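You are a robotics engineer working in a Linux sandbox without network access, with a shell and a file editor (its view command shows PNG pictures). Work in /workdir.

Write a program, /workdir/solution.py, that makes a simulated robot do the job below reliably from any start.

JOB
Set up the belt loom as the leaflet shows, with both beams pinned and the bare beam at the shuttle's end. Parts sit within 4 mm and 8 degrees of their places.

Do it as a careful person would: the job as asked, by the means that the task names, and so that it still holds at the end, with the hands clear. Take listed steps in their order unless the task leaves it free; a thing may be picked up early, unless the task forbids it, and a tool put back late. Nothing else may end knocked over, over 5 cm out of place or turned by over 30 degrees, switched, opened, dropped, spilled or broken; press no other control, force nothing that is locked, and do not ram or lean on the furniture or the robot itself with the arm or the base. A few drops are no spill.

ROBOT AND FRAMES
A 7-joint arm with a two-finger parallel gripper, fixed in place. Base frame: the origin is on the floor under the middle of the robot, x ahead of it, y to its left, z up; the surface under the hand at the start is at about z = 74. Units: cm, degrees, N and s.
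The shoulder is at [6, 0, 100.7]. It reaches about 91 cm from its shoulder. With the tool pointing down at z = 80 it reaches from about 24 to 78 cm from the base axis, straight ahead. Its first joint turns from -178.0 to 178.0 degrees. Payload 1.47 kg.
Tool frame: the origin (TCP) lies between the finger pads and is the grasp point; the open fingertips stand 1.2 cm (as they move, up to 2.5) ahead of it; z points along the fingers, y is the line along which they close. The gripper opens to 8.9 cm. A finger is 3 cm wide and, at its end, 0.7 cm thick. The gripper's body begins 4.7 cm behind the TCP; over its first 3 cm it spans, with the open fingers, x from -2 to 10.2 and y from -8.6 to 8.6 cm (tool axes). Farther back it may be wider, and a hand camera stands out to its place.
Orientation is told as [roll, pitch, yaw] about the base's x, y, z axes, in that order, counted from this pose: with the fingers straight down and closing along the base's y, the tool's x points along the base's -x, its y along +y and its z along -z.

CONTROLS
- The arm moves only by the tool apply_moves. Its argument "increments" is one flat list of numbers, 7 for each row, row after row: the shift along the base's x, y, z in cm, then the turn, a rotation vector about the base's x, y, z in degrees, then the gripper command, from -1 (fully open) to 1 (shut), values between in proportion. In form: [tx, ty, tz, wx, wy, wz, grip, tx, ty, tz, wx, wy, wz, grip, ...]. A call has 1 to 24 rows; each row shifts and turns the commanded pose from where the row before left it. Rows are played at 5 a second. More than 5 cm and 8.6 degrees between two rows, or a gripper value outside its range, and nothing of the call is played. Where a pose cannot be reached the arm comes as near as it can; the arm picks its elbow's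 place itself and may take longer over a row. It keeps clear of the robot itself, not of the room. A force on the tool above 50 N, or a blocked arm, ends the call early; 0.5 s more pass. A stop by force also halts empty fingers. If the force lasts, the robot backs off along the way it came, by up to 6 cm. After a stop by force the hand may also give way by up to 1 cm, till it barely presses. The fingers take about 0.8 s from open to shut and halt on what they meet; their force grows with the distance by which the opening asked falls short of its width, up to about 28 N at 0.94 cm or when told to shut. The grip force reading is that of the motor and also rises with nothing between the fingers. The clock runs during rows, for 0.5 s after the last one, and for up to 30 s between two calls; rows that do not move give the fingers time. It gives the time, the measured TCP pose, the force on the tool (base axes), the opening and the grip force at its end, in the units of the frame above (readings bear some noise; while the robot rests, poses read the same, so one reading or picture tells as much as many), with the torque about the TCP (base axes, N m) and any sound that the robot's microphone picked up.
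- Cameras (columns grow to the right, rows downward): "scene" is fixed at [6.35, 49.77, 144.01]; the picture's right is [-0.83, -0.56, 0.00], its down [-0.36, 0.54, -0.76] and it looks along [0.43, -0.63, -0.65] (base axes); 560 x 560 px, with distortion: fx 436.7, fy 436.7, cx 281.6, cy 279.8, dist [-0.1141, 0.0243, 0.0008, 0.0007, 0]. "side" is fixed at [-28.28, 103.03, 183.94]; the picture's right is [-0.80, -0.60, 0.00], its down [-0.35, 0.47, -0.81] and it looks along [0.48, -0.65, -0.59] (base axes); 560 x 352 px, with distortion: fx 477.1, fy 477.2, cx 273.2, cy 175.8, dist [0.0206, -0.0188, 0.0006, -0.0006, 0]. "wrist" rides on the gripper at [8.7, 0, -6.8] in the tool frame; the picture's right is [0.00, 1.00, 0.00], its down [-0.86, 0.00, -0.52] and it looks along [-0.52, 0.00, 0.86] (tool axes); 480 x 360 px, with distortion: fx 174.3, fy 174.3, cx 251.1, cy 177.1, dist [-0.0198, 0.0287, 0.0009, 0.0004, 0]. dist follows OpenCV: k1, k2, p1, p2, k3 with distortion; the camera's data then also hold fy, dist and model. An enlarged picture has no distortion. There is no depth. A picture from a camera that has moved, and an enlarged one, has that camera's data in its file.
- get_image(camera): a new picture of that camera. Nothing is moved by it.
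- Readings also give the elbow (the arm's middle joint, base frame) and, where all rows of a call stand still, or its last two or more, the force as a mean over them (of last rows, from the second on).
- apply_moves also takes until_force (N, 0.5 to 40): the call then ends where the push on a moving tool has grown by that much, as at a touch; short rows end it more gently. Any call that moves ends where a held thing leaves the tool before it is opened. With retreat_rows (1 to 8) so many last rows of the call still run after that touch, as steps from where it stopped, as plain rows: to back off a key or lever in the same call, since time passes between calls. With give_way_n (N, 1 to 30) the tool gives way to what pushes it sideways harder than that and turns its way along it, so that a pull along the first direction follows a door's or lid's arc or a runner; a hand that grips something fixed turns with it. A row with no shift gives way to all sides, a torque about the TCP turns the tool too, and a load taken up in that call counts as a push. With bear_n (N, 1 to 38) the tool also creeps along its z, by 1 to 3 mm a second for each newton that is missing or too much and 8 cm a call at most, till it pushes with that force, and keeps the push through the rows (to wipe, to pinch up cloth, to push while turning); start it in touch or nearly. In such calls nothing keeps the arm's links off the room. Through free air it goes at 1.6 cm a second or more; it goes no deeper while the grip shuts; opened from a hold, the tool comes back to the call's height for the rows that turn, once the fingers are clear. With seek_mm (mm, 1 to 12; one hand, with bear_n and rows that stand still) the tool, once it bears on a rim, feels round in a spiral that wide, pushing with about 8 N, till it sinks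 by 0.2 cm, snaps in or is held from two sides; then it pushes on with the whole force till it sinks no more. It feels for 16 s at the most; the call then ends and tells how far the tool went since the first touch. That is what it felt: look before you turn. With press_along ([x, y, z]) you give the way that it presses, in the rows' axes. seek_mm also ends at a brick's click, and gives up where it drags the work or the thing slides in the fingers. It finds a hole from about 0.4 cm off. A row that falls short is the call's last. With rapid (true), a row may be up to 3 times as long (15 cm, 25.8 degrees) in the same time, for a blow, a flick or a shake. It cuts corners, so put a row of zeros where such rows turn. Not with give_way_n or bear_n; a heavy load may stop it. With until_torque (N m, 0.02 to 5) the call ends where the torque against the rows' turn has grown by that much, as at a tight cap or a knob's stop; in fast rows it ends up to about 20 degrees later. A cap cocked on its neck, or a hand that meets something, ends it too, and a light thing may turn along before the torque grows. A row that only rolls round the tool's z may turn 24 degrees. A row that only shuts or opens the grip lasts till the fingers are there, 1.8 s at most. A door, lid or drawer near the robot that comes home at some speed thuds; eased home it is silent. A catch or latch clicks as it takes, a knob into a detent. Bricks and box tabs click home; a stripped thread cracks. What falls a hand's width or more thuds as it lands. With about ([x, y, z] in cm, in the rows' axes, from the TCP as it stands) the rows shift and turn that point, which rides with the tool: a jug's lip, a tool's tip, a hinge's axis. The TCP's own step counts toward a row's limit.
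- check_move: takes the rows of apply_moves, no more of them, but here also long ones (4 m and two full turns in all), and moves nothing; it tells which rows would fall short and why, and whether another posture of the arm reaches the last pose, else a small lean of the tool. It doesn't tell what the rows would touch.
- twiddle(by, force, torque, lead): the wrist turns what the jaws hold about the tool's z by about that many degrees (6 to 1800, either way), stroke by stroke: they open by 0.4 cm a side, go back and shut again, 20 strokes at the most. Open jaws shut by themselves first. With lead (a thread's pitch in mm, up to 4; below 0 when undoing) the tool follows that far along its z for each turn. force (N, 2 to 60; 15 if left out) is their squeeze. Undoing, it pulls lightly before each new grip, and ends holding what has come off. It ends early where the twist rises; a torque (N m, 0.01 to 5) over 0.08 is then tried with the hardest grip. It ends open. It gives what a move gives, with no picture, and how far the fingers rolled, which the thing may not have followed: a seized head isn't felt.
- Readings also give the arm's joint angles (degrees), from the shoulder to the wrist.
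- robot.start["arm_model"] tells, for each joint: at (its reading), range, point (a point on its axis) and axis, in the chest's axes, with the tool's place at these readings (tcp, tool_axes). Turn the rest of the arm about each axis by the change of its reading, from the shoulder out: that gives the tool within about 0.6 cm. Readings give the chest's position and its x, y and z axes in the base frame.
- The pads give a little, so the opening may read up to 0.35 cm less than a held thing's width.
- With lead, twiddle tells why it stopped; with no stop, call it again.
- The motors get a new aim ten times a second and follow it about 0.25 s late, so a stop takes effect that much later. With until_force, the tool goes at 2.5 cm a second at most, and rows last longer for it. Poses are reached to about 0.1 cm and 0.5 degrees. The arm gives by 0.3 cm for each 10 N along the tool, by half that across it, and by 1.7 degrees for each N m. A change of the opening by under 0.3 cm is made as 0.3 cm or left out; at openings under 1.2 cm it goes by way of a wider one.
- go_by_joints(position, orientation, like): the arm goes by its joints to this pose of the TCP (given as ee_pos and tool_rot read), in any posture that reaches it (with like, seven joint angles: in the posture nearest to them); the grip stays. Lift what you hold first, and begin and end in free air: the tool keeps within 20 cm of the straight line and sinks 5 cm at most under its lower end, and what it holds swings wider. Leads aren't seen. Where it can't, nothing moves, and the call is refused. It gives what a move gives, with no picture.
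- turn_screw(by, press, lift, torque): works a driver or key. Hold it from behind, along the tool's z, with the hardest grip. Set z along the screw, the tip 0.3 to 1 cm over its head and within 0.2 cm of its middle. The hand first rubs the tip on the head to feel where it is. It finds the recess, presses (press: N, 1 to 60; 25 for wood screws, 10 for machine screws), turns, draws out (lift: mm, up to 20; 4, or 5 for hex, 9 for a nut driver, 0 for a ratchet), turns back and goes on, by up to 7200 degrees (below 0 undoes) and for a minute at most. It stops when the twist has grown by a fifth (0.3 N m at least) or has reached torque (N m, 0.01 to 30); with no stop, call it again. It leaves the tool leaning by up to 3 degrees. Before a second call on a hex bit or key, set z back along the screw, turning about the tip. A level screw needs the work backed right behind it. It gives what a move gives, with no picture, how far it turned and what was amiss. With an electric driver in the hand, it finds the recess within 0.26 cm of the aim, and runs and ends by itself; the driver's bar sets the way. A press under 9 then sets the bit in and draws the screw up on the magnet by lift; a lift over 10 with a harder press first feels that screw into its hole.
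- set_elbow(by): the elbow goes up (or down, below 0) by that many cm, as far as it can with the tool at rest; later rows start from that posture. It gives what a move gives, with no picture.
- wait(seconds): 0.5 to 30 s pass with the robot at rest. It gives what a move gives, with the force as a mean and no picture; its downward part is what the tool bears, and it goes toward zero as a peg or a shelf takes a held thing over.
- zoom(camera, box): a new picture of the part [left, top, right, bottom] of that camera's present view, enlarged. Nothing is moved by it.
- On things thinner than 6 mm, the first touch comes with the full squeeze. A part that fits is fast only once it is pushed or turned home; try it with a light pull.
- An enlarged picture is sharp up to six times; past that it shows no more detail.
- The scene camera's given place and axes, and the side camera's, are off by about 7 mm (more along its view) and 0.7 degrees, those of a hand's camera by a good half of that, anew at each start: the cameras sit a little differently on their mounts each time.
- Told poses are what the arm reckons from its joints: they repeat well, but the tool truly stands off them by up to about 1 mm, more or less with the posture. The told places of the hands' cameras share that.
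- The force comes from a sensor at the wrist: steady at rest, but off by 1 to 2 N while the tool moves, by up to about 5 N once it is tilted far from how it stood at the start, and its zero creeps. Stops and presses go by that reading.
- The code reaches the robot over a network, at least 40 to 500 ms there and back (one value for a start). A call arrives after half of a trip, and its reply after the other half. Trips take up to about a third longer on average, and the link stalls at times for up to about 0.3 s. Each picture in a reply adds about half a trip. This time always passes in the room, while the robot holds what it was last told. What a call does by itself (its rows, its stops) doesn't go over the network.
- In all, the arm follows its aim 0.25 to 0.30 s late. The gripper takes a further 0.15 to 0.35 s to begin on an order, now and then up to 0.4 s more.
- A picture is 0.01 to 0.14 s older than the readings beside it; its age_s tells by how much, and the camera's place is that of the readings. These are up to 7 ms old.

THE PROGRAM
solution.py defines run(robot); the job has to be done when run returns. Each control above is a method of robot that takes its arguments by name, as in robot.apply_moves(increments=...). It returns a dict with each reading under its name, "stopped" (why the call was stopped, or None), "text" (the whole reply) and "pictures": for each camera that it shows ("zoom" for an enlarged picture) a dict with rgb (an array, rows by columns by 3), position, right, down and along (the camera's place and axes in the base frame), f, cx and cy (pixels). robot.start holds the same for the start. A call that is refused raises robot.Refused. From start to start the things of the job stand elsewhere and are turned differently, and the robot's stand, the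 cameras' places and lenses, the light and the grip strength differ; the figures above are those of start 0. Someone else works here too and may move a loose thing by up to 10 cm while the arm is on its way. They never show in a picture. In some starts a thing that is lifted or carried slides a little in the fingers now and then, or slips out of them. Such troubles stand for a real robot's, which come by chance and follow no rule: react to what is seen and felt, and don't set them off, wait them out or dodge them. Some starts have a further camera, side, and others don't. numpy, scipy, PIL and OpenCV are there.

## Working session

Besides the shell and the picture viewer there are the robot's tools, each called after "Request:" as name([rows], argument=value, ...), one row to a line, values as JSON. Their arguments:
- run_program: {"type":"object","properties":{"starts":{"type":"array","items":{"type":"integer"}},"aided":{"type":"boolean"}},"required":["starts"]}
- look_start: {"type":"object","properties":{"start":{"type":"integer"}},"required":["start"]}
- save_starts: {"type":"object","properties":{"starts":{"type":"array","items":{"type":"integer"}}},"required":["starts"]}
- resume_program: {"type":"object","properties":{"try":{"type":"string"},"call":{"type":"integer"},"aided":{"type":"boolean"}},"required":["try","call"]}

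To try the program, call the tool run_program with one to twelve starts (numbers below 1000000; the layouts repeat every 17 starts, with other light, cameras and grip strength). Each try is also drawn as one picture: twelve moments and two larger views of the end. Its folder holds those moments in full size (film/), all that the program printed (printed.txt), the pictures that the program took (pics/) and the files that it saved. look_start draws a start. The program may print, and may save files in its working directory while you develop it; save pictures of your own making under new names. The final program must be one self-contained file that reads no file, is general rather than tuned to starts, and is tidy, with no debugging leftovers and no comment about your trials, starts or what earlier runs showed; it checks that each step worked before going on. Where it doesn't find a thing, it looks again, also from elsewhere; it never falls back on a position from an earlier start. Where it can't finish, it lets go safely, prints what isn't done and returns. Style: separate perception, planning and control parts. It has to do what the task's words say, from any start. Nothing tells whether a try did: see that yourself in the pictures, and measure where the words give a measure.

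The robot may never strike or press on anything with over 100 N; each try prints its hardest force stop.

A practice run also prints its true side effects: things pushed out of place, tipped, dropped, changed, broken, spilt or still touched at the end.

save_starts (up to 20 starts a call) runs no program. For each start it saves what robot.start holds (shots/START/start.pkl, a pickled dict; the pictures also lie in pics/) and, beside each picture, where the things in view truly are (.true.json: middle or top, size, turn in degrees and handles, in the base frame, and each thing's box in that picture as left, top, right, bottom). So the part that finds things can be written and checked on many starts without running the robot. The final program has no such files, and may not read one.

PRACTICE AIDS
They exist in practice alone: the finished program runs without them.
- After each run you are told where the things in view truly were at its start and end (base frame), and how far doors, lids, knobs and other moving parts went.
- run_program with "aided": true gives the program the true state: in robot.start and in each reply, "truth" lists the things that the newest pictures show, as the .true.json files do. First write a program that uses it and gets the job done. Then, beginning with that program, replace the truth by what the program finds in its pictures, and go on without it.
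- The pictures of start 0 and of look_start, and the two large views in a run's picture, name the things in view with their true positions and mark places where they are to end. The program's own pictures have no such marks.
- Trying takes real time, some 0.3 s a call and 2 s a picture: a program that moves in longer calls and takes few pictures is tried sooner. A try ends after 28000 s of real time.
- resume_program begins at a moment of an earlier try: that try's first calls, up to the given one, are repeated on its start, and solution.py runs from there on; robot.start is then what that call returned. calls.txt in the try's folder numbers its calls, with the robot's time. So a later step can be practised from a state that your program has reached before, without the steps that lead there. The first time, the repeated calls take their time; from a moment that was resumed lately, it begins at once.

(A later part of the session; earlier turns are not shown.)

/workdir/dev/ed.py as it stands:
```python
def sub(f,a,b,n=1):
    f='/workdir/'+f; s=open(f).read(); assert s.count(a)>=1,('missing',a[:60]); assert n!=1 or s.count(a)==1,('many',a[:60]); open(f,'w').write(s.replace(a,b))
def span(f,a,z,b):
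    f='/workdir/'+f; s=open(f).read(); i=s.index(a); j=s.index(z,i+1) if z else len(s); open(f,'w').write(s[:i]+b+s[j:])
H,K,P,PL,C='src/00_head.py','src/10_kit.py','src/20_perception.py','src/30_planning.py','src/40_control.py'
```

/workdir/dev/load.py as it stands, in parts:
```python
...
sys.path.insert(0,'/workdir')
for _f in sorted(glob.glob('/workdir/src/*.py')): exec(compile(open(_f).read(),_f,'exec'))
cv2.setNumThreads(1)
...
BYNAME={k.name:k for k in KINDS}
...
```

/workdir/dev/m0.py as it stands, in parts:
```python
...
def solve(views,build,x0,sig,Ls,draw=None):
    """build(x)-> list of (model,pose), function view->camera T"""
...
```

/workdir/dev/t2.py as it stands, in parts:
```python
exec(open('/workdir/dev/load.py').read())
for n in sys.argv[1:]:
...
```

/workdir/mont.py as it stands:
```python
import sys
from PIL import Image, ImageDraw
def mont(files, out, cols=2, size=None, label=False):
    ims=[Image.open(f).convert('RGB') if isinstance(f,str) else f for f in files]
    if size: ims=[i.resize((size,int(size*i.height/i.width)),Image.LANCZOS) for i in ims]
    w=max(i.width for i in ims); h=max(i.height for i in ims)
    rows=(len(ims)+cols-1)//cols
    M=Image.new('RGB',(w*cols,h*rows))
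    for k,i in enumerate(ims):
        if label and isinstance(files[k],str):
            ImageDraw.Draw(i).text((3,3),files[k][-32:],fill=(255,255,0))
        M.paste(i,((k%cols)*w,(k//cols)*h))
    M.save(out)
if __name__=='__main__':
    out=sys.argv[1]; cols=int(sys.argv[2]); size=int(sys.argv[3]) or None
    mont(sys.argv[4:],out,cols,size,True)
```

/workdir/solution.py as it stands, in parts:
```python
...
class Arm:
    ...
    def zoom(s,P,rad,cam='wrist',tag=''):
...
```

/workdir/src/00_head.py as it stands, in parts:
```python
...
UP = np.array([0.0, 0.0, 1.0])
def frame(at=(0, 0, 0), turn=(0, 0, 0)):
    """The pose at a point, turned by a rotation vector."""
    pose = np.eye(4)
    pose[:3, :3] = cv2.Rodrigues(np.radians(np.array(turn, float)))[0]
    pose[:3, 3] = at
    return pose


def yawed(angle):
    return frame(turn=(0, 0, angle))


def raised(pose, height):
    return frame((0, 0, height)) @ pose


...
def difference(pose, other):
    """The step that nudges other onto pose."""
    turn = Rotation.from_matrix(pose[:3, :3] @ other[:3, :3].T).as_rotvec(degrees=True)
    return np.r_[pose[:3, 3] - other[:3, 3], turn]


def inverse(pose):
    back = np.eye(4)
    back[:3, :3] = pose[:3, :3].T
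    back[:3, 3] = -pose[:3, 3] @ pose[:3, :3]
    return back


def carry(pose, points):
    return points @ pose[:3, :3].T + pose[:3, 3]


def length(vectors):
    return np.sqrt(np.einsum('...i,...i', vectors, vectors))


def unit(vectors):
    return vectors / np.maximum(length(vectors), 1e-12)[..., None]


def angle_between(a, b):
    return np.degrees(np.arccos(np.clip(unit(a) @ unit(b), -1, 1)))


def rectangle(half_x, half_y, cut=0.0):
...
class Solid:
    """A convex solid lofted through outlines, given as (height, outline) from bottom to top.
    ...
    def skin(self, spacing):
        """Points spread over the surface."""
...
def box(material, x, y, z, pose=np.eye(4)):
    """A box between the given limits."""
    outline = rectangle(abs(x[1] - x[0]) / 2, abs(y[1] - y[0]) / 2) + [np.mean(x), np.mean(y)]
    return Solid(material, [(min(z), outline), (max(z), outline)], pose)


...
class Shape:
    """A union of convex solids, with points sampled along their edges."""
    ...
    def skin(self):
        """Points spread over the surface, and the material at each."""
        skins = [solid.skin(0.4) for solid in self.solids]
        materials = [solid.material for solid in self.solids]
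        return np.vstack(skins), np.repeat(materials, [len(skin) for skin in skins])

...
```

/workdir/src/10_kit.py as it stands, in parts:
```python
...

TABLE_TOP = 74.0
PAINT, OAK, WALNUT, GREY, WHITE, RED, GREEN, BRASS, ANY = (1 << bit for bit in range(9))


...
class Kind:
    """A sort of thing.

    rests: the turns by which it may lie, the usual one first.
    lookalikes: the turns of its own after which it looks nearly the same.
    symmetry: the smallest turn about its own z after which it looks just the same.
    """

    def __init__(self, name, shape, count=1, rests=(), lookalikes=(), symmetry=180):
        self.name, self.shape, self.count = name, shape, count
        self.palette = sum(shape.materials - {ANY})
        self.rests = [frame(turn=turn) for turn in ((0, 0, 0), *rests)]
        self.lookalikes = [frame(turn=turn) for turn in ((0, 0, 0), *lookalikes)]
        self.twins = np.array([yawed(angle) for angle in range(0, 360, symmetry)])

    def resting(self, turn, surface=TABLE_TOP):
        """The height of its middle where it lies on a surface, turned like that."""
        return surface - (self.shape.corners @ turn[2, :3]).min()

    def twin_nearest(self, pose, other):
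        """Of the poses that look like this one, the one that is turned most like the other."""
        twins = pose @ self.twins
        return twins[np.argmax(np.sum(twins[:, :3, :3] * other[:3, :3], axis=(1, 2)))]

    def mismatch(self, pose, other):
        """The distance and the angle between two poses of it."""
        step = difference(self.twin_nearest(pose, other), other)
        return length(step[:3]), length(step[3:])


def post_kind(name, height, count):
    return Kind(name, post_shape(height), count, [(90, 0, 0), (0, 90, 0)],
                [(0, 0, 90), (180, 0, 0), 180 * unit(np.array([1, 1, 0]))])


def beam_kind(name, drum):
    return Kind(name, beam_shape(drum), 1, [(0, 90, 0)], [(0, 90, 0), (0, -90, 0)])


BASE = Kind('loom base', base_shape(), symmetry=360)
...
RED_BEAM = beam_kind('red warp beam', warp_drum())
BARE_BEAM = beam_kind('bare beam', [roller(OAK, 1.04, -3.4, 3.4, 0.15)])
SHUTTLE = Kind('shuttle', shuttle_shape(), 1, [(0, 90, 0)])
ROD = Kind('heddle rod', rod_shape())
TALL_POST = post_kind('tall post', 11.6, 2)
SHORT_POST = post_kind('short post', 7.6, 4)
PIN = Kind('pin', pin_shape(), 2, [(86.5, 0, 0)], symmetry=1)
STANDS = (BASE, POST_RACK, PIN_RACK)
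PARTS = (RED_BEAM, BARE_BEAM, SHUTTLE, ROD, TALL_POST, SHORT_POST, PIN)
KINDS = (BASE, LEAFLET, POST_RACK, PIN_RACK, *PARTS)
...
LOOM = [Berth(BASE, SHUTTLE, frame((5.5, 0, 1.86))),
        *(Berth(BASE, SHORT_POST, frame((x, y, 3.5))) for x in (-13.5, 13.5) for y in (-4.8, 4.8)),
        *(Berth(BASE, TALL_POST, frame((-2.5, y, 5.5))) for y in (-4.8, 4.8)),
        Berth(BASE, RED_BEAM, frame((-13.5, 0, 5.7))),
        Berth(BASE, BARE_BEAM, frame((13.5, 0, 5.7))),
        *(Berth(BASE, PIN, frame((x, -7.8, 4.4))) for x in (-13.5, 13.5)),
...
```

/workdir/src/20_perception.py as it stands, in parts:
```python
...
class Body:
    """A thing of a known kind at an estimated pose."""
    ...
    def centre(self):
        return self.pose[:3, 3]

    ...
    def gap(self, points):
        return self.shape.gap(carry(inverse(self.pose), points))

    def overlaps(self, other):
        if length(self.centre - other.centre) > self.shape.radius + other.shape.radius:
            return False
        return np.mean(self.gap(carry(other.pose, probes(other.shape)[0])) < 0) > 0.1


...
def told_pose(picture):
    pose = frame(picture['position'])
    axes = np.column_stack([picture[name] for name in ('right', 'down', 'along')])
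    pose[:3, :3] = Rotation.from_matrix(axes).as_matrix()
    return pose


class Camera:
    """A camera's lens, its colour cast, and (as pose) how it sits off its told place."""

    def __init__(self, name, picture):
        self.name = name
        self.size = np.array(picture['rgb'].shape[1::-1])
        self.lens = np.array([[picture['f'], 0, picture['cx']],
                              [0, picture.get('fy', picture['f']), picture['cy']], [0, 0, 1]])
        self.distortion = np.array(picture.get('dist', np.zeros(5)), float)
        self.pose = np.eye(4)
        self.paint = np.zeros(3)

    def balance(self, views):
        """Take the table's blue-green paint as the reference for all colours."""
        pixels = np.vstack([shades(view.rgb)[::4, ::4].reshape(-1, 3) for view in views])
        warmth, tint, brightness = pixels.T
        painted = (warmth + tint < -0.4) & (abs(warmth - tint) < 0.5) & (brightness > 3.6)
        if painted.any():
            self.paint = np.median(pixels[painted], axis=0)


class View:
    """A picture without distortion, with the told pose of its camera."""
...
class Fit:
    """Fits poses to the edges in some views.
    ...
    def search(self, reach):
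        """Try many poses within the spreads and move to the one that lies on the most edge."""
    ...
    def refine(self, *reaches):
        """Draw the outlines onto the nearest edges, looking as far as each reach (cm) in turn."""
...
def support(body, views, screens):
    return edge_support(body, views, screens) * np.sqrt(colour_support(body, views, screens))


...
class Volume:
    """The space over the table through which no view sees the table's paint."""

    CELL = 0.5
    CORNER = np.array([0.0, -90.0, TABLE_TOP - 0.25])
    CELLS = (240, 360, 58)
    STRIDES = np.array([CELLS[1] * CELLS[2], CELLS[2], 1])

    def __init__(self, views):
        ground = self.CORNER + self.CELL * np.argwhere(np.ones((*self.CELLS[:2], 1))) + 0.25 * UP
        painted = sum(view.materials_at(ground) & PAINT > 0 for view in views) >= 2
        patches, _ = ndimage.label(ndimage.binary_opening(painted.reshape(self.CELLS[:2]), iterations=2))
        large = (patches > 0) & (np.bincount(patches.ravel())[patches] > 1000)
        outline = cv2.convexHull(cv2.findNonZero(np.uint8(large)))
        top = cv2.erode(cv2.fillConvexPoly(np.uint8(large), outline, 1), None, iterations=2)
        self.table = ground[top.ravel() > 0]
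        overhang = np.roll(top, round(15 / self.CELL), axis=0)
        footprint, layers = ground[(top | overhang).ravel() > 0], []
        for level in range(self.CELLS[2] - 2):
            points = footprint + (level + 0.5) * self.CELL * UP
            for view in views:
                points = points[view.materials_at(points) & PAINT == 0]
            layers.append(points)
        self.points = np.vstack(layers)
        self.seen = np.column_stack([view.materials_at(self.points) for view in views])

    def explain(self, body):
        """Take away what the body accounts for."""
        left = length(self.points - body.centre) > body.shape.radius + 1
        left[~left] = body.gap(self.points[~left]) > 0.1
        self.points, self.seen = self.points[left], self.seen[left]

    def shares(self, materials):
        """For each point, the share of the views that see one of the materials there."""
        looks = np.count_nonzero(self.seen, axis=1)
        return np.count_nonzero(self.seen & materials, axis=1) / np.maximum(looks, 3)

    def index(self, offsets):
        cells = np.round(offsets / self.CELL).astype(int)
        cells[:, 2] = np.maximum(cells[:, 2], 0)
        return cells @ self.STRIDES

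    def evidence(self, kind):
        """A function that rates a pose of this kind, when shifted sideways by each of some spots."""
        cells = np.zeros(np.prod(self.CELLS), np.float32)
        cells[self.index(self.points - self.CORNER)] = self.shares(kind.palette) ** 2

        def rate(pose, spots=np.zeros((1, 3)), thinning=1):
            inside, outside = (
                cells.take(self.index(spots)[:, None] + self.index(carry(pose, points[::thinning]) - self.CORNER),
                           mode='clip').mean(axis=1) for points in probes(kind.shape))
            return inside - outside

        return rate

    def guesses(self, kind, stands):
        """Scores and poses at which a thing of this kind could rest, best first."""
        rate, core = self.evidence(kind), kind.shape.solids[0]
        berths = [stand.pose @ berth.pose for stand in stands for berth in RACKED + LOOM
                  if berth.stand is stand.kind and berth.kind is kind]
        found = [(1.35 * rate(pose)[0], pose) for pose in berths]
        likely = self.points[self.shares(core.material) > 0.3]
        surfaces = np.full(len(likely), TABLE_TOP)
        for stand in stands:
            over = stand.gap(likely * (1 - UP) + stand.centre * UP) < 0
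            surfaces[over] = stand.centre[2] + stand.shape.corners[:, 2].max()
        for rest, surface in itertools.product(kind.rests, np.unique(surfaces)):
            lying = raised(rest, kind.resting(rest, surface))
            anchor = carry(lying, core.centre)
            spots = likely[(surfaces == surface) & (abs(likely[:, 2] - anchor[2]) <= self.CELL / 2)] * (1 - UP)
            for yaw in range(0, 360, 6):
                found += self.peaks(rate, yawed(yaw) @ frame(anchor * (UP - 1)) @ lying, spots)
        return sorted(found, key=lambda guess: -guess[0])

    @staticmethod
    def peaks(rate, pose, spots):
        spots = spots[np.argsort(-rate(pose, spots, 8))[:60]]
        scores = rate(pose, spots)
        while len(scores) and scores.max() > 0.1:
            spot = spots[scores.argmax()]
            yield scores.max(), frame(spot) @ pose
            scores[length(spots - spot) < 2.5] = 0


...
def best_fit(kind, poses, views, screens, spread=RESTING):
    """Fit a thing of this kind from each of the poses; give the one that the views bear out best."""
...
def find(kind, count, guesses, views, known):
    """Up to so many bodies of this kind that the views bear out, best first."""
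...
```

```bash
cd /workdir && python3 - <<'E'
exec(open('/workdir/dev/ed.py').read())
sub(K,"count=1, rests=(), lookalikes","count=1, rests=(UPRIGHT,), lookalikes")
sub(K,"for turn in ((0, 0, 0), *rests)]","for turn in rests]")
sub(K,"((0, 0, 0), *lookalikes)","(UPRIGHT, *lookalikes)")
sub(K,"rests: the turns by which it may lie, the usual one first.","rests: the turns by which it may lie on a flat top.")
sub(K,"count, [(90, 0, 0), (0, 90, 0)],","count, [UPRIGHT, (90, 0, 0), (0, 90, 0)],")
sub(K,"1, [(0, 90, 0)]","1, [UPRIGHT, (0, 90, 0)]",2)
sub(K,"TABLE_TOP = 74.0\n","TABLE_TOP = 74.0\nUPRIGHT = (0, 0, 0)\n")
sub(K,"symmetry=1)","symmetry=3)")
open('/workdir/'+K,'a').write('''# How a part is held and put in. holds: how far above its middle the pads meet it and how far ahead
# of the TCP that is, best first. widths: its width for each turn of the hand about the part's z.
# tilts and rolls: how the hand may lean about and across the closing line. entry: how far above its
# seat it first meets the loom. drop: how far above its seat it is let go.
Handling = namedtuple('Handling', 'holds widths tilts rolls entry drop')
SLIGHT_TILTS = (0, 8, 16, 24, 32)
ALL_TILTS = (0, 10, 20, 30, 45, 60, 75, 90)
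POST_WIDTHS = {0: 2.2, 90: 2.48, 180: 2.2, 270: 2.48}


def beam_handling(width):
    return Handling([(0, 1.65), (0, 2.2)], {90: width, 270: width}, SLIGHT_TILTS, (0, 12, 45), 2.8, 0)


HANDLING = {
    SHUTTLE: Handling([(0, 2.05), (0, 2.4)], {90: 2.8, 270: 2.8}, SLIGHT_TILTS, (0,), 0.6, 0.1),
    SHORT_POST: Handling([(1, 1.2), (2, 1.5), (2.8, 1.8)], POST_WIDTHS, ALL_TILTS, (0,), 1.6, 0),
    TALL_POST: Handling([(3, 1.2), (4, 1.5), (4.8, 1.8)], POST_WIDTHS, ALL_TILTS, (0,), 1.6, 0),
    RED_BEAM: beam_handling(2.24),
    BARE_BEAM: beam_handling(2.08),
    PIN: Handling([(3.4, 1.7), (3.4, 2.9)], dict.fromkeys(range(0, 360, 15), 1.6), ALL_TILTS, (0,), 6.8, 0.45),
    ROD: Handling([(0, 2.0), (0, 2.25), (0, 2.5)], {90: 1.44, 270: 1.44}, SLIGHT_TILTS, (0,), 2.5, 0)}


@lru_cache(maxsize=None)
def fingers(opening):
    """The two fingers with their knuckles, in the tool's frame."""
    def section(side, thickness):
        return rectangle(1.55, thickness / 2) + [0, side * (opening + thickness) / 2]

    knuckle = 5.4 - 0.14 * opening
    pieces = ([(1.0, 0.7), (2.5, 0.7)], [(-1.5, 1.4), (1.0, 1.4)],
              [(-9.0, knuckle), (-3.8, knuckle), (-1.5, 1.4)])
    return Kind('fingers', Shape([Solid(ANY, [(z, section(side, thickness)) for z, thickness in piece])
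                                  for side in (-1, 1) for piece in pieces], 5.0))


PALM = np.vstack([solid.skin(1.0) for solid in (
    Solid(ANY, [(-30, rectangle(4.5, 5.5, 2)), (-7.5, rectangle(4.5, 5.5, 2)), (-4.3, rectangle(2.5, 5.5, 1))]),
    box(ANY, (-6.3, -3.4), (-2.2, 2.2), (-13, -7.5)),
    box(ANY, (3, 11.5), (-2.6, 2.6), (-11, -4.3)))])

''')
open('/workdir/'+P,'a').write('''
def spread_about(pivot, body, spread):
    """The ways in which a body may be off, given along and about the axes of another pose."""
    axes = pivot[:3, :3]
    swing = np.radians(np.cross(axes.T, body.centre - pivot[:3, 3])).T
    return np.block([[axes, swing], [np.zeros((3, 3)), axes]]) * spread


def levelled(body):
    """The body's pose, set flat on the table."""
    yaw = np.degrees(np.arctan2(body.pose[1, 0], body.pose[0, 0]))
    return frame((*body.centre[:2], body.kind.resting(np.eye(4))), (0, 0, yaw))


class Bench:
    """What is known of the things on the table."""

    CREDIBLE = 0.36

    def __init__(self):
        self.bodies = []
        self.table = np.zeros((0, 3))

    def all(self, *kinds):
        return [body for body in self.bodies if body.kind in kinds]

    def missing(self):
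        return [kind for kind in KINDS if len(self.all(kind)) < kind.count]

    @property
    def base(self):
        return self.all(BASE)[0]

    def occupant(self, berth):
        """The part that sits properly in a berth of the loom, if there is one."""
        for body in self.all(berth.kind) if self.all(BASE) else []:
            distance, angle = berth.kind.mismatch(body.pose, self.base.pose @ berth.pose)
            if distance < 0.35 and angle < 6:
                return body
        return None

    def calibrate(self, views):
        """Fit the camera's seat on its mount to the base. Tells whether the base was found."""
        camera = views[0].camera
        if not self.all(BASE):
            camera.balance(views)
        found = self.all(BASE) or find(BASE, 1, Volume(views).guesses(BASE, []), views, [])
        for base in found:
            base.pose = levelled(base)
            Fit(views, {base: (1, 1, 0.01, 0.01, 0.01, 3), camera: (0.4, 0.4, 1, 0.4, 0.4, 0.4)},
                self.bodies).refine(2, 1.5, 1, 0.7, 0.5, 0.3, 0.2, 0.1, 0.05)
            note('calibrate', camera.pose, base.pose, support(base, views, self.bodies))  # DEV
        return bool(found)

    def survey(self, views):
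        """Keep the things that are still where they were, and search for the others."""
        volume = Volume(views)
        self.table = volume.table
        self.bodies = [body for body in self.bodies if support(body, views, self.bodies) > 0.45]
        for body in self.bodies:
            volume.explain(body)
        for guess in (volume.guesses, volume.leaning_guesses):
            for kind in self.missing():
                count = kind.count - len(self.all(kind))
                for body in find(kind, count, guess(kind, self.all(*STANDS)), views, self.bodies):
                    note('found', kind.name, body.pose, body.support)  # DEV
                    if body.support > self.CREDIBLE:
                        self.bodies.append(body)
                        volume.explain(body)

    def inspect(self, body, views, screens, spread=(0.15, 0.15, 0.06, 0.5, 0.5, 3.0)):
        """Fit a part afresh to close views. Tells whether it is there."""
        poses = [body.pose @ turn for turn in body.kind.lookalikes]
        screens = [other for other in self.bodies + screens if other is not body]
        best = best_fit(body.kind, poses, views, screens, spread)
        note('inspect', body.kind.name, best.pose, difference(best.pose, body.pose), best.support)  # DEV
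        show('inspect', views, [best], screens)  # DEV
        if best.support > self.CREDIBLE:
            body.pose = best.pose
        return best.support > self.CREDIBLE

    def refit_base(self, views, screens):
        """Fit the base afresh, taking along what is on it. Tells whether it is there."""
        base = Body(BASE, levelled(self.base))
        others = [body for body in self.bodies if body is not self.base]
        Fit(views, {base: (0.15, 0.15, 0.08, 0.04, 0.04, 0.2)},
            others + screens).search(0.5).refine(0.2, 0.1, 0.05, 0.05)
        rating = support(base, views, others + screens)
        note('base', difference(base.pose, self.base.pose), rating)  # DEV
        if rating < self.CREDIBLE:
            return False
        shift = base.pose @ inverse(self.base.pose)
        for body in [body for body in self.bodies if self.base.underlies(body.centre[None])[0]]:
            body.pose = shift @ body.pose
        return True

    def refit_held(self, part, views, hand):
        """Fit a part between the fingers, where it may have slid. Tells whether it is there."""
        pads, expected = hand.pose @ frame((0, 0, 1.5)), part.pose
        screens = self.bodies + [hand]
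        tries = []
        for slide, twist in ((0.1, 1.0), (0.4, 5.0), (0.8, 15.0)):
            body = Body(part.kind, expected)
            spread = spread_about(pads, body, (slide, 0.1, slide, 0.7, twist, 0.7))
            Fit(views, {body: spread}, screens).search(0.3 + 4 * slide).refine(slide, 0.15, 0.08, 0.04, 0.04)
            body.support = support(body, views, screens)
            note('held', slide, difference(inverse(hand.pose) @ body.pose, inverse(hand.pose) @ expected), body.support)  # DEV
            tries.append((body.support - 0.05 * slide, body.pose))
            if body.support > 0.6 and len(tries) > 1:
                break
        rating, pose = max(tries, key=lambda entry: entry[0])
        if rating > self.CREDIBLE:
            part.pose = pose
        return rating > self.CREDIBLE

''')
sub(P,"""    def overlaps(self, other):""","""    def underlies(self, points):
        return self.gap(points * (1 - UP) + self.centre * UP) < 0

    def overlaps(self, other):""")
sub(P,"""            over = stand.gap(likely * (1 - UP) + stand.centre * UP) < 0
            surfaces[over] =""","""            surfaces[stand.underlies(likely)] =""")
sub(P,"""    @staticmethod
    def peaks""","""    def leaning_guesses(self, kind, _stands):
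        \"\"\"The same for a part that has come to rest at any angle, against something else.\"\"\"
        if kind not in PARTS:
            return []
        rate, core = self.evidence(kind), kind.shape.solids[0]
        spots = self.points[(self.shares(core.material) > 0.5) & (self.shares(kind.palette) > 0.75)
                            & (abs(self.points[:, 2] - TABLE_TOP - 7) < 6.5)] - self.CORNER * UP
        spots = spots[::1 + len(spots) // 3000]
        found = []
        for turn in Rotation.random(1500, random_state=0).as_rotvec(degrees=True):
            found += self.peaks(rate, frame(self.CORNER * UP, turn) @ frame(-core.centre), spots)
        return sorted(found, key=lambda guess: -guess[0])

    @staticmethod
    def peaks""")
span(P,"    def index(self, offsets):","    def evidence",'''    def index(self, offsets):
        return np.round(offsets / self.CELL).astype(int) @ self.STRIDES

''')
sub(P,"CELLS = (240, 360, 58)","CELLS = (240, 360, 72)")
sub(P,"for level in range(self.CELLS[2] - 2):","for level in range(54):")
sub(P,"""    def __init__(self, name, picture):
        self.name = name
""","""    def __init__(self, picture, tool):
        self.mount = inverse(tool) @ told_pose(picture)
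""")
sub(P,'''"""A camera's lens, its colour cast, and (as pose) how it sits off its told place."""''','''"""The hand camera's lens, its colour cast, and (as pose) how it sits off its told place."""''')
sub(P,"""    def balance(self, views):""","""    def box_round(self, points, tool):
        \"\"\"The part of the picture that shows the points, with the tool at the given pose.\"\"\"
        local = carry(inverse(tool @ self.mount @ self.pose), points)
        local[:, 2] = np.maximum(local[:, 2], 0.5 * length(local[:, :2]))
        pixels = cv2.projectPoints(local, np.zeros(3), np.zeros(3), self.lens, self.distortion)[0][:, 0]
        low, high = np.clip([pixels.min(axis=0), pixels.max(axis=0)], 0, self.size)
        half = self.size / 2 * np.clip(((high - low + 16) / self.size).max(), 1 / 5, 1)
        middle = np.clip((low + high) / 2, half, self.size - half)
        return [round(value) for value in (*(middle - half), *(middle + half))]

    def balance(self, views):""")
E
cat > src/30_planning.py <<'E'

# ======================================================================================
# Planning
# ======================================================================================

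FINGERS_DOWN = frame(turn=(0, 180, 0))
HOVER = 7.0
CRUISE = TABLE_TOP + 16


def pointing(yaw, tilt=0.0, roll=0.0):
    """The tool's turn: fingers down, leant about the closing line, then across it, then yawed."""
    return yawed(yaw) @ frame(turn=(roll, 0, 0)) @ FINGERS_DOWN @ frame(turn=(0, tilt, 0))


def survey_poses(turn):
    """Tool poses from which the hand camera sees all of the table that the arm can reach.

    Each turn gives other ones.
    """
    swivel, back = (0, 18, -18)[turn % 3], (0, 7, 3)[turn % 3]
    rows = ((90, -12, 35, (-43, -17, 18)), (180, 8, 32, (37, 0, -38)), (270, -12, 35, (-20, 15, 42)))
    return [frame((54 - back - y * y / 200, y, TABLE_TOP + height)) @ pointing(yaw + swivel, tilt)
            for yaw, tilt, height, ys in rows for y in ys]


class Linkage:
    """The arm's kinematics."""

    def __init__(self, start):
        model, chest = start['arm_model'], frame(start['chest position'])
        chest[:3, :3] = np.transpose(start['chest axes'])
        tool = frame(model['tcp'])
        tool[:3, :3] = np.transpose(model['tool_axes'])
        self.tool = chest @ tool
        self.readings, self.ranges = np.array(model['at']), np.array(model['range'])
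        self.points = carry(chest, np.array(model['point']))
        self.axes = unit(np.array(model['axis']) @ chest[:3, :3].T)
        self.shoulder, elbow, wrist = self.points[[1, 3, 5]]
        self.span = length(elbow - self.shoulder) + length(wrist - elbow)

    def forward(self, joints):
        """The tool's pose, and the point and axis of each joint."""
        moved, points, axes = np.eye(4), [], []
        for point, axis, angle in zip(self.points, self.axes, joints - self.readings):
            points.append(carry(moved, point))
            axes.append(moved[:3, :3] @ axis)
            turn = frame(turn=axis * angle)
            turn[:3, 3] = point - turn[:3, :3] @ point
            moved = moved @ turn
        return moved @ self.tool, np.array(points), np.array(axes)

    def posture(self, tool):
        """Joint angles that reach the pose comfortably with the elbow up, or None."""
        x, y, _ = tool[:3, 3] - 24 * tool[:3, 2] - self.shoulder
        azimuth, yaw = np.degrees([np.arctan2(y, x), np.arctan2(-tool[0, 1], tool[1, 1])])
        joints, used = np.array([azimuth, 10, 0, 105, 0, 85, 180 + azimuth - yaw]), [0, 1, 3, 4, 5, 6]
        for _ in range(14):
            pose, points, axes = self.forward(joints)
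            error = difference(tool, pose)
            if length(error) < 0.05:
                joints[6] = (joints[6] + 180) % 360 - 180
                inside = np.all((joints > self.ranges[:, 0] + 7) & (joints < self.ranges[:, 1] - 7))
                bent = length(points[5] - self.shoulder) < self.span - 0.8 and joints[5] > 15
                return joints if inside and bent else None
            slopes = np.hstack([np.radians(np.cross(axes, pose[:3, 3] - points)), axes])[used].T
            step = np.linalg.solve(slopes.T @ slopes + 1e-4 * np.eye(6), slopes.T @ error)
            joints[used] += step * min(1, 30 / abs(step).max())
        return None


class Terrain:
    """The height of everything on the table, widened by several margins."""

    CELL = 0.25
    CORNER = np.array([-20.0, -100.0])
    CELLS = np.array([560, 800])
    CROWDING = {1.75: 0.0, 1.0: 0.7, 0.5: 2.0, 0.25: 5.0}
    WIDE = 4.0

    def __init__(self, bodies):
        heights = np.full(self.CELLS, TABLE_TOP, np.float32)
        for body in bodies:
            points = carry(body.pose, body.shape.skin[0])
            np.maximum.at(heights, self.cells(points), np.float32(points[:, 2]))
        heights = cv2.morphologyEx(heights, cv2.MORPH_CLOSE, np.ones((3, 3)))
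        self.maps = {}
        for margin in (*self.CROWDING, self.WIDE):
            size = 2 * round(margin / self.CELL) + 1
            self.maps[margin] = cv2.dilate(heights, cv2.getStructuringElement(cv2.MORPH_ELLIPSE, (size, size)))

    def cells(self, points):
        cells = ((points[:, :2] - self.CORNER) / self.CELL).astype(int)
        return tuple(np.clip(cells, 0, self.CELLS - 1).T)

    def headroom(self, points, margin):
        return (points[:, 2] - self.maps[margin][self.cells(points)]).min()

    def crowding(self, points):
        """The cost of coming straight down to these points."""
        return next((cost for margin, cost in self.CROWDING.items() if self.headroom(points, margin) > -0.05),
                    np.inf)

    def room(self, points):
        """How far each point is from the nearest thing."""
        bare = self.maps[self.CELL] <= TABLE_TOP
        return self.CELL * ndimage.distance_transform_edt(bare)[self.cells(points)]


@lru_cache(maxsize=None)
def hand_points(opening):
    solids = fingers(opening).shape.solids
    return np.vstack([PALM, *(solid.skin(0.35 if solid.centre[2] > -1 else 0.8) for solid in solids)])


# A way to hold a part: the tool's pose in the part's frame, and the width between the pads.
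Grip = namedtuple('Grip', 'cost pose width')
# One pick and place; slack is how much wider than the part the fingers open at either end.
Plan = namedtuple('Plan', 'cost part grip goal berth pick_slack place_slack')
NO_PLAN = Plan(np.inf, *[None] * 6)


@lru_cache(maxsize=None)
def grips(kind):
    def signed(angles):
        return sorted({sign * angle for angle in angles for sign in (-1, 1)})

    handling = HANDLING[kind]
    return [Grip(1.2 * rank + abs(roll) / 8,
                 frame((0, 0, height)) @ pointing(spin, tilt, roll) @ frame((0, 0, -ahead)), width)
            for rank, (height, ahead) in enumerate(handling.holds)
            for spin, width in handling.widths.items()
            for tilt in signed(handling.tilts) for roll in signed(handling.rolls)]


def lean_cost(tool):
    lean = np.degrees(np.arccos(np.clip(-tool[..., 2, 2], -1, 1)))
    return np.where(lean < 62, (lean / 18) ** 2, np.inf)


class Planner:
    """Chooses grips, places to set things down, and routes."""

    SLACKS = {2.0: 0.0, 1.3: 0.5, 0.8: 1.5}

    def __init__(self, linkage, bench):
        self.linkage, self.bench = linkage, bench

    def terrain(self, without=None):
        return Terrain([body for body in self.bench.bodies if body is not without])

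    def strain(self, tool, terrain):
        """The cost of working at a pose, for the arm."""
        low = self.linkage.posture(tool)
        high = None if low is None else self.linkage.posture(raised(tool, HOVER + 2))
        if high is None:
            return np.inf
        points = self.linkage.forward(low)[1]
        if terrain.headroom(np.linspace(points[3], points[5], 8), Terrain.WIDE) < 7:
            return np.inf
        spare = self.linkage.span - length(self.linkage.forward(high)[1][5] - self.linkage.shoulder)
        return max(0, 4 - spare) + max(0, abs(low[6]) - 140) / 20 + max(0, 40 - low[5]) / 10

    def approach(self, tool, width, terrain):
        """The cost of opening or shutting the hand at a pose, and the slack to open it by."""
        cost, slack = min((cost + terrain.crowding(carry(tool, hand_points(round(width + slack, 1)))), slack)
                          for slack, cost in self.SLACKS.items())
        return (cost + self.strain(tool, terrain) if cost < np.inf else cost), slack

    def transfer(self, part, start, goal, berth, terrain, limit=np.inf):
        """The cheapest way to take a part from one pose to another, if it is under the limit."""
        ends = goal @ part.kind.twins[::max(1, len(part.kind.twins) // 24)]
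        choices = grips(part.kind)
        poses = np.array([grip.pose for grip in choices])
        bounds = (np.array([grip.cost for grip in choices]) + lean_cost(start @ poses))[:, None] \
            + lean_cost(ends @ poses[:, None])
        known = {}

        def approach(tool, width):
            key = tuple(np.round(tool[:3], 2).ravel())
            if key not in known:
                known[key] = self.approach(tool, width, terrain)
            return known[key]

        best = NO_PLAN
        for row, column in zip(*np.unravel_index(np.argsort(bounds, axis=None), bounds.shape)):
            if bounds[row, column] >= min(limit, best.cost):
                break
            grip, end = choices[row], ends[column]
            picking, pick_slack = approach(start @ grip.pose, grip.width)
            if bounds[row, column] + picking < min(limit, best.cost):
                placing, place_slack = approach(raised(end @ grip.pose, HANDLING[part.kind].drop), grip.width)
                cost = bounds[row, column] + picking + placing
                if cost < min(limit, best.cost):
                    best = Plan(cost, part, grip, end, berth, pick_slack, place_slack)
        return best

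    def free_spots(self, terrain, count=2):
        """Bare places on the table that are handy for the arm."""
        spots = self.bench.table[::7]
        outline = cv2.convexHull(np.float32(spots[:, :2]))
        inset = [cv2.pointPolygonTest(outline, spot[:2], True) for spot in spots]
        reach = length((spots - self.linkage.shoulder)[:, :2])
        merit = np.minimum(np.minimum(terrain.room(spots), inset), 13) - 0.25 * abs(reach - 46)
        for _ in range(count):
            spot = spots[merit.argmax()]
            yield spot
            merit[length(spots - spot) < 15] = -np.inf

    def layovers(self, kind, terrain):
        """Poses in which a part can be set down on the bare table."""
        for spot, rest, yaw in itertools.product(self.free_spots(terrain), kind.rests, range(0, 360, 45)):
            pose = frame((*spot[:2], kind.resting(rest)), (0, 0, yaw)) @ rest
            if terrain.crowding(carry(pose, kind.shape.skin[0])) == 0:
                yield pose

    def plan(self, berths, parts):
        """The best next move that brings one of the parts to one of the berths, or on its way there."""
        best = NO_PLAN
        terrains = {part: self.terrain(part) for part in parts}
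        for part, berth in itertools.product(parts, berths):
            plan = self.transfer(part, part.pose, self.bench.base.pose @ berth.pose, berth,
                                 terrains[part], best.cost)
            best = plan if plan.cost < best.cost else best
        total, detour = best.cost, 16
        for part, berth in itertools.product(parts, berths):
            for layover in self.layovers(part.kind, terrains[part]) if total > detour else ():
                first = self.transfer(part, part.pose, layover, None, terrains[part], total - detour)
                if first.cost < np.inf:
                    second = self.transfer(part, layover, self.bench.base.pose @ berth.pose, berth,
                                           terrains[part], total - detour - first.cost)
                    if second.cost < np.inf:
                        best, total = first, detour + first.cost + second.cost
        return best

    def aloft(self, tool, load, height, inward):
        """The pose lifted until all of the load is above a height, and drawn in towards mid reach."""
        pose = raised(tool, max(0, height - carry(tool, load)[:, 2].min()))
        radial = (tool[:3, 3] - self.linkage.shoulder) * (1 - UP)
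        pose[:3, 3] -= unit(radial) * np.clip(length(radial) - 42, -inward, inward)
        return pose

    def route(self, start, end, load):
        """Two poses above the start and the end, between which the arm can swing by its joints."""
        terrain = self.terrain()
        for extra, inward in ((0, 0), (0, 4), (0, 9), (6, 9), (6, 16), (14, 16), (14, 30)):
            poses = [self.aloft(tool, load, CRUISE + extra, inward) for tool in (start, end)]
            postures = [self.linkage.posture(pose) for pose in poses]
            if any(posture is None for posture in postures):
                continue
            path = (self.linkage.forward(joints)[0] for joints in np.linspace(*postures, 25))
            if all(terrain.headroom(carry(pose, load), Terrain.WIDE) > 2 for pose in path):
                return poses
        return poses

    def viewpoints(self, target):
        """Tool poses from which the hand camera sees a point closely from three sides."""
        x, y, _ = target - self.linkage.shoulder
        azimuth = np.degrees(np.arctan2(y, x))
        poses = (frame(target) @ pointing(azimuth + side, tilt) @ frame((2, 0, -19))
                 for side, tilt in ((270, -15), (180, 15), (90, -15)))
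        return [pose for pose in poses if self.linkage.posture(pose) is not None]

E
cat > src/40_control.py <<'E'

# ======================================================================================
# Control
# ======================================================================================

class Setback(Exception):
    """A step did not go as planned."""


class Arm:
    """Moves the tool and the fingers, and takes pictures with the hand camera."""

    def __init__(self, robot):
        self.robot, self.reading = robot, robot.start
        self.full_opening = 8.88
        self.grip = -1.0
        self.camera = Camera(robot.start['pictures']['wrist'], self.tool)

    @property
    def tool(self):
        turn = Rotation.from_euler('xyz', self.reading['tool_rot'], degrees=True)
        return frame(self.reading['ee_pos'], turn.as_rotvec(degrees=True)) @ FINGERS_DOWN

    @property
    def width(self):
        return round(self.reading['width'], 1)

    @property
    def hand(self):
        return Body(fingers(self.width), self.tool)

    def play(self, steps, **options):
        """Play rows of steps. Tells whether all of them ran."""
        for first in range(0, len(steps), 24):
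            rows = [float(value) for step in steps[first:first + 24] for value in (*step, self.grip)]
            self.reading = self.robot.apply_moves(increments=rows, **options)
            if self.reading['stopped']:
                note('stopped', self.reading['stopped'], self.reading['force'], self.tool)  # DEV
                return False
        return True

    def move(self, pose, pace=3.0, **options):
        """Go straight to a pose, at so many centimetres a row."""
        step = difference(pose, self.tool)
        count = int(max(length(step[:3]) / pace, length(step[3:]) / 7)) + 1
        return self.play([step / count] * count, **options)

    def settle(self, pose, tolerance=0.03):
        """Go to a pose, correcting for the friction in the joints until the tool stands over it."""
        for _ in range(8):
            self.move(pose, 0.5)
            if length(difference(pose, self.tool)[:2]) < tolerance:
                break
        note('settle', _, difference(self.tool, pose))  # DEV

    def swing(self, pose, posture):
        turn = Rotation.from_matrix((pose @ FINGERS_DOWN.T)[:3, :3]).as_euler('xyz', degrees=True)
        self.reading = self.robot.go_by_joints(position=pose[:3, 3].tolist(), orientation=turn.tolist(),
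                                               like=posture.tolist())
        if self.reading['stopped']: note('swing stopped', self.reading['stopped'])  # DEV
        return not self.reading['stopped']

    def open_to(self, width):
        self.grip = float(np.clip(1 - 2 * width / self.full_opening, -1, 1))
        self.play([np.zeros(6)])

    def look(self, points=None):
        """A view of the points, or else of all that lies in front of the fingers."""
        if points is None:
            points = carry(self.tool, np.array([[16, -26, 26], [16, 26, 26], [-22, 0, 26]]))
        reply = self.robot.zoom(camera='wrist', box=self.camera.box_round(points, self.tool))
        return View(self.camera, reply['pictures']['zoom'])


class Job:
    """Builds the loom part by part, checking each step and starting it afresh after a setback."""

    PATIENCE = 6

    def __init__(self, robot):
        self.robot, self.arm, self.bench = robot, Arm(robot), Bench()
        self.linkage = Linkage(robot.start)
        self.planner = Planner(self.linkage, self.bench)
        self.surveys = 0
        self.held = self.grip = None

    # Getting about

    def load(self):
        """Points on the hand and on what it holds, in the tool's frame."""
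        points = hand_points(self.arm.width)
        if self.held:
            points = np.vstack([points, carry(inverse(self.grip.pose), self.held.shape.skin[0])])
        return points

    def check_hold(self):
        if self.held and self.arm.width < self.grip.width - 0.6:
            name, self.held = self.held.kind.name, None
            raise Setback(f'the {name} slipped out of the fingers')

    def insist(self, arrived):
        self.check_hold()
        if not arrived:
            raise Setback('the arm was stopped on its way')

    def travel(self, pose):
        """Go up, across above everything, and down to the pose."""
        lifted, over = self.planner.route(self.arm.tool, pose, self.load())
        posture = self.linkage.posture(over)
        if posture is None:
            raise Setback('a pose is out of reach')
        if length(difference(lifted, self.arm.tool)[:3]) > 0.5:
            self.insist(self.arm.move(lifted))
        self.insist(self.arm.swing(over, posture))
        if length(difference(pose, over)[:3]) > 0.1:
            self.insist(self.arm.move(pose))

    def views_from(self, poses, points=None):
        views = []
        for pose in poses:
            self.travel(pose)
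            views.append(self.arm.look(points))
        return views

    # Looking

    def survey(self):
        """Look over the whole table, again from elsewhere while a part is missing."""
        self.arm.open_to(self.arm.full_opening)
        views = []
        for _ in range(3):
            views += self.views_from(survey_poses(self.surveys))
            self.surveys += 1
            if self.bench.bodies or self.bench.calibrate(views):
                self.bench.survey(views)
            show('survey', views[-9:], self.bench.bodies, [])  # DEV
            if not set(self.bench.missing()) & {BASE, *PARTS}:
                break

    def loom_views(self):
        base = self.bench.base
        corners = carry(base.pose, base.shape.corners)
        self.arm.open_to(self.arm.full_opening)
        return self.views_from(self.planner.viewpoints(base.centre + 3 * UP), np.vstack([corners, corners + 6 * UP]))

    def look_at(self, *bodies):
        return self.arm.look(np.vstack([carry(body.pose, body.shape.corners) for body in bodies]))

    # Picking

    def pick(self, plan):
        part, grip = plan.part, plan.grip
        self.arm.open_to(grip.width + plan.pick_slack)
        planned = part.pose @ grip.pose
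        self.travel(raised(planned, HOVER))
        tips = carry(planned, hand_points(self.arm.width))[:, 2].min()
        above = min(carry(part.pose, part.shape.corners)[:, 2].max() + 0.8 - tips, HOVER - 1)
        for height in (above, 0.5):
            if not self.bench.inspect(part, [self.look_at(part)], [self.arm.hand]):
                raise Setback(f'the {part.kind.name} is no longer where it was')
            part.pose = part.kind.twin_nearest(part.pose, planned @ inverse(grip.pose))
            tool = part.pose @ grip.pose
            if length(difference(tool, planned) * (1, 1, 1, 0.1, 0.1, 0.1)) > 1:
                raise Setback(f'the {part.kind.name} lies otherwise than it seemed')
            options = {'pace': 1.5} if height == above else {'pace': 0.5, 'until_force': 5}
            self.insist(self.arm.move(raised(tool, height), **options))
        self.arm.settle(raised(tool, 0.5), 0.08)
        if not self.arm.move(tool, 0.15, until_force=4):
            self.arm.move(raised(self.arm.tool, 0.08))
        note('at pick', difference(self.arm.tool, tool), self.arm.reading['force'], self.arm.reading['joint angles'])  # DEV
        self.arm.open_to(0)
        note('shut', self.arm.reading['width'], self.arm.reading['force'])  # DEV
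        if abs(self.arm.width - grip.width) > 0.4:
            self.arm.open_to(grip.width + plan.pick_slack)
            raise Setback(f'the fingers did not get the {part.kind.name}')
        self.bench.bodies.remove(part)
        miss = (inverse(tool) @ self.arm.tool)[:3, 3]
        self.held, self.grip = part, grip._replace(pose=grip.pose @ frame(miss * (1, 0, 1)))
        self.insist(self.arm.move(raised(self.arm.tool, 3.5), 0.7))

    # Placing

    def sight(self, plan):
        """Fit the base and the held part in the same views; give the part's goal as seen from here."""
        part, hand = self.held, self.arm.hand
        part.pose = hand.pose @ inverse(self.grip.pose)
        entering = Body(part.kind, raised(plan.goal, HANDLING[part.kind].entry - 1.5))
        views = [self.look_at(part, entering)]
        goal = plan.goal
        if plan.berth:
            views.append(self.look_at(self.bench.base))
            if not self.bench.refit_base(views, [part, hand]):
                raise Setback('the base is no longer where it was')
            goal = part.kind.twin_nearest(self.bench.base.pose @ plan.berth.pose, goal)
        if not self.bench.refit_held(part, views[:1], hand):
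            raise Setback(f'the {part.kind.name} cannot be made out between the fingers')
        self.grip = self.grip._replace(pose=inverse(part.pose) @ hand.pose)
        mouth_goal = goal
        if plan.berth and part.kind is PIN:
            beam = min(self.bench.all(RED_BEAM, BARE_BEAM), key=lambda body: length(body.centre - goal[:3, 3]))
            before = beam.pose  # DEV
            Fit(views, {beam: spread_about(beam.pose, beam, (0.05, 0.15, 0.03, 0.1, 3, 0.4))},
                self.bench.bodies + [part, hand]).search(0.5).refine(0.15, 0.08, 0.04, 0.04)
            note('beam', difference(beam.pose, before), inverse(self.bench.base.pose) @ beam.pose, support(beam, views, self.bench.bodies + [part, hand]))  # DEV
            holes = carry(beam.pose, np.array([[0, -7.8, 1.2], [0, 7.8, 1.2]]))
            hole = holes[np.argmin(length(holes - goal[:3, 3]))]
            mouth_goal = frame((hole - goal[:3, 3]) * (1 - UP)) @ goal
        show('sight', views, self.bench.bodies + [part], [hand])  # DEV
        note('sight', difference(part.pose, mouth_goal), self.arm.reading['force'])  # DEV
        return mouth_goal @ self.grip.pose, goal @ self.grip.pose

    def place(self, plan):
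        handling = HANDLING[self.held.kind]
        self.travel(raised(plan.goal @ self.grip.pose, handling.entry + 2))
        entering, seated = self.sight(plan)
        for _ in range(5):
            self.insist(self.arm.move(raised(entering, handling.entry + 0.5), 0.5))
            entering, seated = self.sight(plan)
            self.arm.settle(raised(entering, handling.entry + 0.2))
            if self.arm.move(raised(entering, handling.entry - 0.45), 0.12, until_force=3):
                note('entered', difference(self.arm.tool, entering), self.arm.reading['force'])  # DEV
                self.arm.move(raised(seated, handling.drop), 0.25, until_force=5)
            self.check_hold()
            note('lowered', difference(self.arm.tool, seated), self.arm.reading['force'], self.arm.reading['torque'])  # DEV
            if self.arm.tool[2, 3] - seated[2, 3] < handling.drop + 0.2:
                return
            self.sight(plan)  # DEV
        raise Setback(f'the {self.held.kind.name} does not go in')

    def let_go(self, slack):
        part, self.held = self.held, None
        part.pose = self.arm.tool @ inverse(self.grip.pose)
        self.bench.bodies.append(part)
        self.arm.open_to(self.grip.width + slack)
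        self.arm.move(raised(self.arm.tool, HOVER), 1.5)

    def check(self, plan):
        part, hand = plan.part, self.arm.hand
        views = [self.look_at(part)]
        if plan.berth:
            views.append(self.look_at(self.bench.base))
            part.pose = part.kind.twin_nearest(self.bench.base.pose @ plan.berth.pose, part.pose)
            self.bench.refit_base(views, [hand])
        seen = self.bench.inspect(part, views, [hand], (0.1, 0.1, 0.3, 1.5, 1.5, 1.5))
        note('check', inverse(self.bench.base.pose) @ part.pose)  # DEV
        if not seen:
            self.bench.bodies.remove(part)
        if not seen or (plan.berth and not self.bench.occupant(plan.berth)):
            raise Setback(f'the {part.kind.name} does not sit where it was put')

    # The whole job

    def open_berths(self):
        return [berth for berth in LOOM if not self.bench.occupant(berth)]

    def next_step(self):
        kind = self.open_berths()[0].kind
        fitted = [self.bench.occupant(berth) for berth in LOOM]
        plan = self.planner.plan([berth for berth in self.open_berths() if berth.kind is kind],
                                 [part for part in self.bench.all(kind) if part not in fitted])
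        if plan is NO_PLAN:
            raise Setback(f'no {kind.name} was found that the hand can get at')
        note('==== plan', kind.name, plan.cost, plan.part.pose @ plan.grip.pose, plan.goal @ plan.grip.pose, plan.pick_slack, plan.place_slack, bool(plan.berth))  # DEV
        self.pick(plan)
        self.place(plan)
        self.let_go(plan.place_slack)
        self.check(plan)

    def work(self):
        self.survey()
        self.bench.calibrate(self.loom_views())
        setbacks = 0
        while self.open_berths() and setbacks < 3:
            try:
                self.next_step()
            except Setback as setback:
                note('SETBACK', setback)  # DEV
                setbacks += 1
                if self.held:
                    self.let_go(1)
                self.arm.move(raised(self.arm.tool, HOVER))
                self.survey()


def run(robot):
    Job(robot).work()
E
cat > dev/tail.py <<'E'

# ---- dev
import os,time,pickle,warnings,traceback
warnings.filterwarnings('ignore',message='Gimbal')
cv2.setNumThreads(1)
_log=open('log.txt','w'); _S={'n':0,'job':None,'t0':time.time()}; os.makedirs('dbg',exist_ok=True)
def fmt(a):
    if isinstance(a,np.ndarray) and a.shape==(4,4): return '[%.2f %.2f %.2f|%.1f %.1f %.1f]'%(*a[:3,3],*Rotation.from_matrix(a[:3,:3]).as_euler('xyz',degrees=True))
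    if isinstance(a,(float,np.floating)) or (isinstance(a,np.ndarray) and a.ndim==0): return '%.2f'%a
    if isinstance(a,(np.ndarray,tuple,list)): return '('+' '.join(fmt(x) for x in a)+')'
    return str(a)
def note(tag,*a):
    j=_S['job']; print('%.0f'%(j.arm.reading['t'] if j else 0),tag,*map(fmt,a),file=_log,flush=True)
def show(tag,views,bodies,screens):
    _S['n']+=1; note('show',_S['n'],tag); cam=views[0].camera
    pk=lambda bs:[(b.kind.name if b.kind.name!='fingers' else _S['job'].arm.width,b.pose) for b in bs]
    pickle.dump(dict(views=[(cv2.imencode('.png',v.rgb)[1],v.focal,v.middle,v.pose) for v in views],cam=(cam.pose,cam.paint),bodies=pk(bodies),screens=pk(screens),tool=_S['job'].arm.tool),open('dbg/%03d_%s.pkl'%(_S['n'],tag),'wb'))
_init=Job.__init__
def _i(s,r): _init(s,r); _S['job']=s
Job.__init__=_i
_run=run
def run(robot):
    try: _run(robot)
    except Exception: traceback.print_exc(file=_log); print(traceback.format_exc()[-300:])
    note('END real %.0f cpu %.0f'%(time.time()-_S['t0'],time.process_time()))
E
cat > build.py <<'E'
import glob,sys
s=''.join(open(f).read() for f in sorted(glob.glob('/workdir/src/*.py')))
if 'final' in sys.argv: s=''.join(l for l in s.splitlines(True) if not l.rstrip().endswith('# DEV'))
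else:
    s+=open('/workdir/dev/tail.py').read()
    for a in sys.argv[1:]: s+=open(a).read()
open('/workdir/solution.py','w').write(s); compile(s,'solution.py','exec'); print(len(s.splitlines()),'lines')
E
cat > dev/t3.py <<'E'
exec(open('/workdir/dev/load.py').read())
import json
for n in map(int,sys.argv[1:]):
    st=pickle.load(open(f'/workdir/shots/{n}/start.pkl','rb')); th={}
    for f in glob.glob(f'/workdir/shots/{n}/**/*.true.json',recursive=True):
        j=json.load(open(f)); j=j if isinstance(j,list) else j.get('things',j)
        for t in j: th[(t['name'],tuple(t['centre']))]=t
    bench=Bench(); bench.table=np.array([(x,y,74.) for x in np.arange(26,90,.5) for y in np.arange(-60,55,.5)])
    for t in th.values():
        k=BYNAME[t['name'].replace('weaving ','')]; bench.bodies.append(Body(k,frame(t['centre'],(0,0,t['yaw']))@frame(turn=(t['tilt'],0,0))))
    L=Linkage(st); pl=Planner(L,bench); out=[]; t0=time.time()
    assert all(L.posture(p) is not None for i in range(3) for p in survey_poses(i))
    for kind in (SHUTTLE,SHORT_POST,TALL_POST,RED_BEAM,BARE_BEAM,PIN,ROD):
        while 1:
            fitted=[bench.occupant(b) for b in LOOM]; parts=[p for p in bench.all(kind) if p not in fitted]; berths=[b for b in LOOM if b.kind is kind and not bench.occupant(b)]
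            if not parts: break
            p=pl.plan(berths,parts)
            if p is NO_PLAN: out.append(kind.name+' NONE'); break
            lean=lambda T:angle_between(T[:3,2],-UP)
            out.append('%s%.1f%s%s'%(kind.name[:3],p.cost,'/%d,%d'%(lean(p.part.pose@p.grip.pose)+.5,lean(p.goal@p.grip.pose)+.5) if lean(p.part.pose@p.grip.pose)>1 else '','' if p.berth else '*')); p.part.pose=p.goal
    print(n,' '.join(out),'%.1fs'%(time.time()-t0))
E
python3 build.py; (python3 dev/t3.py 0 1 2 3 4 5 6 7 8 > /tmp/o1 2>&1 & python3 dev/t3.py 9 10 11 12 13 14 15 16 >/tmp/o2 2>&1; wait); cat /tmp/o1 /tmp/o2
```

```text
1530 lines
Traceback (most recent call last):
  File "/workdir/dev/t3.py", line 10, in <module>
    k=BYNAME[t['name'].replace('weaving ','')]; bench.bodies.append(Body(k,frame(t['centre'],(0,0,t['yaw']))@frame(turn=(t['tilt'],0,0))))
      ~~~~~~^^^^^^^^^^^^^^^^^^^^^^^^^^^^^^^^^^
KeyError: 'brass pin'
Traceback (most recent call last):
  File "/workdir/dev/t3.py", line 10, in <module>
    k=BYNAME[t['name'].replace('weaving ','')]; bench.bodies.append(Body(k,frame(t['centre'],(0,0,t['yaw']))@frame(turn=(t['tilt'],0,0))))
      ~~~~~~^^^^^^^^^^^^^^^^^^^^^^^^^^^^^^^^^^
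KeyError: 'brass pin'
```

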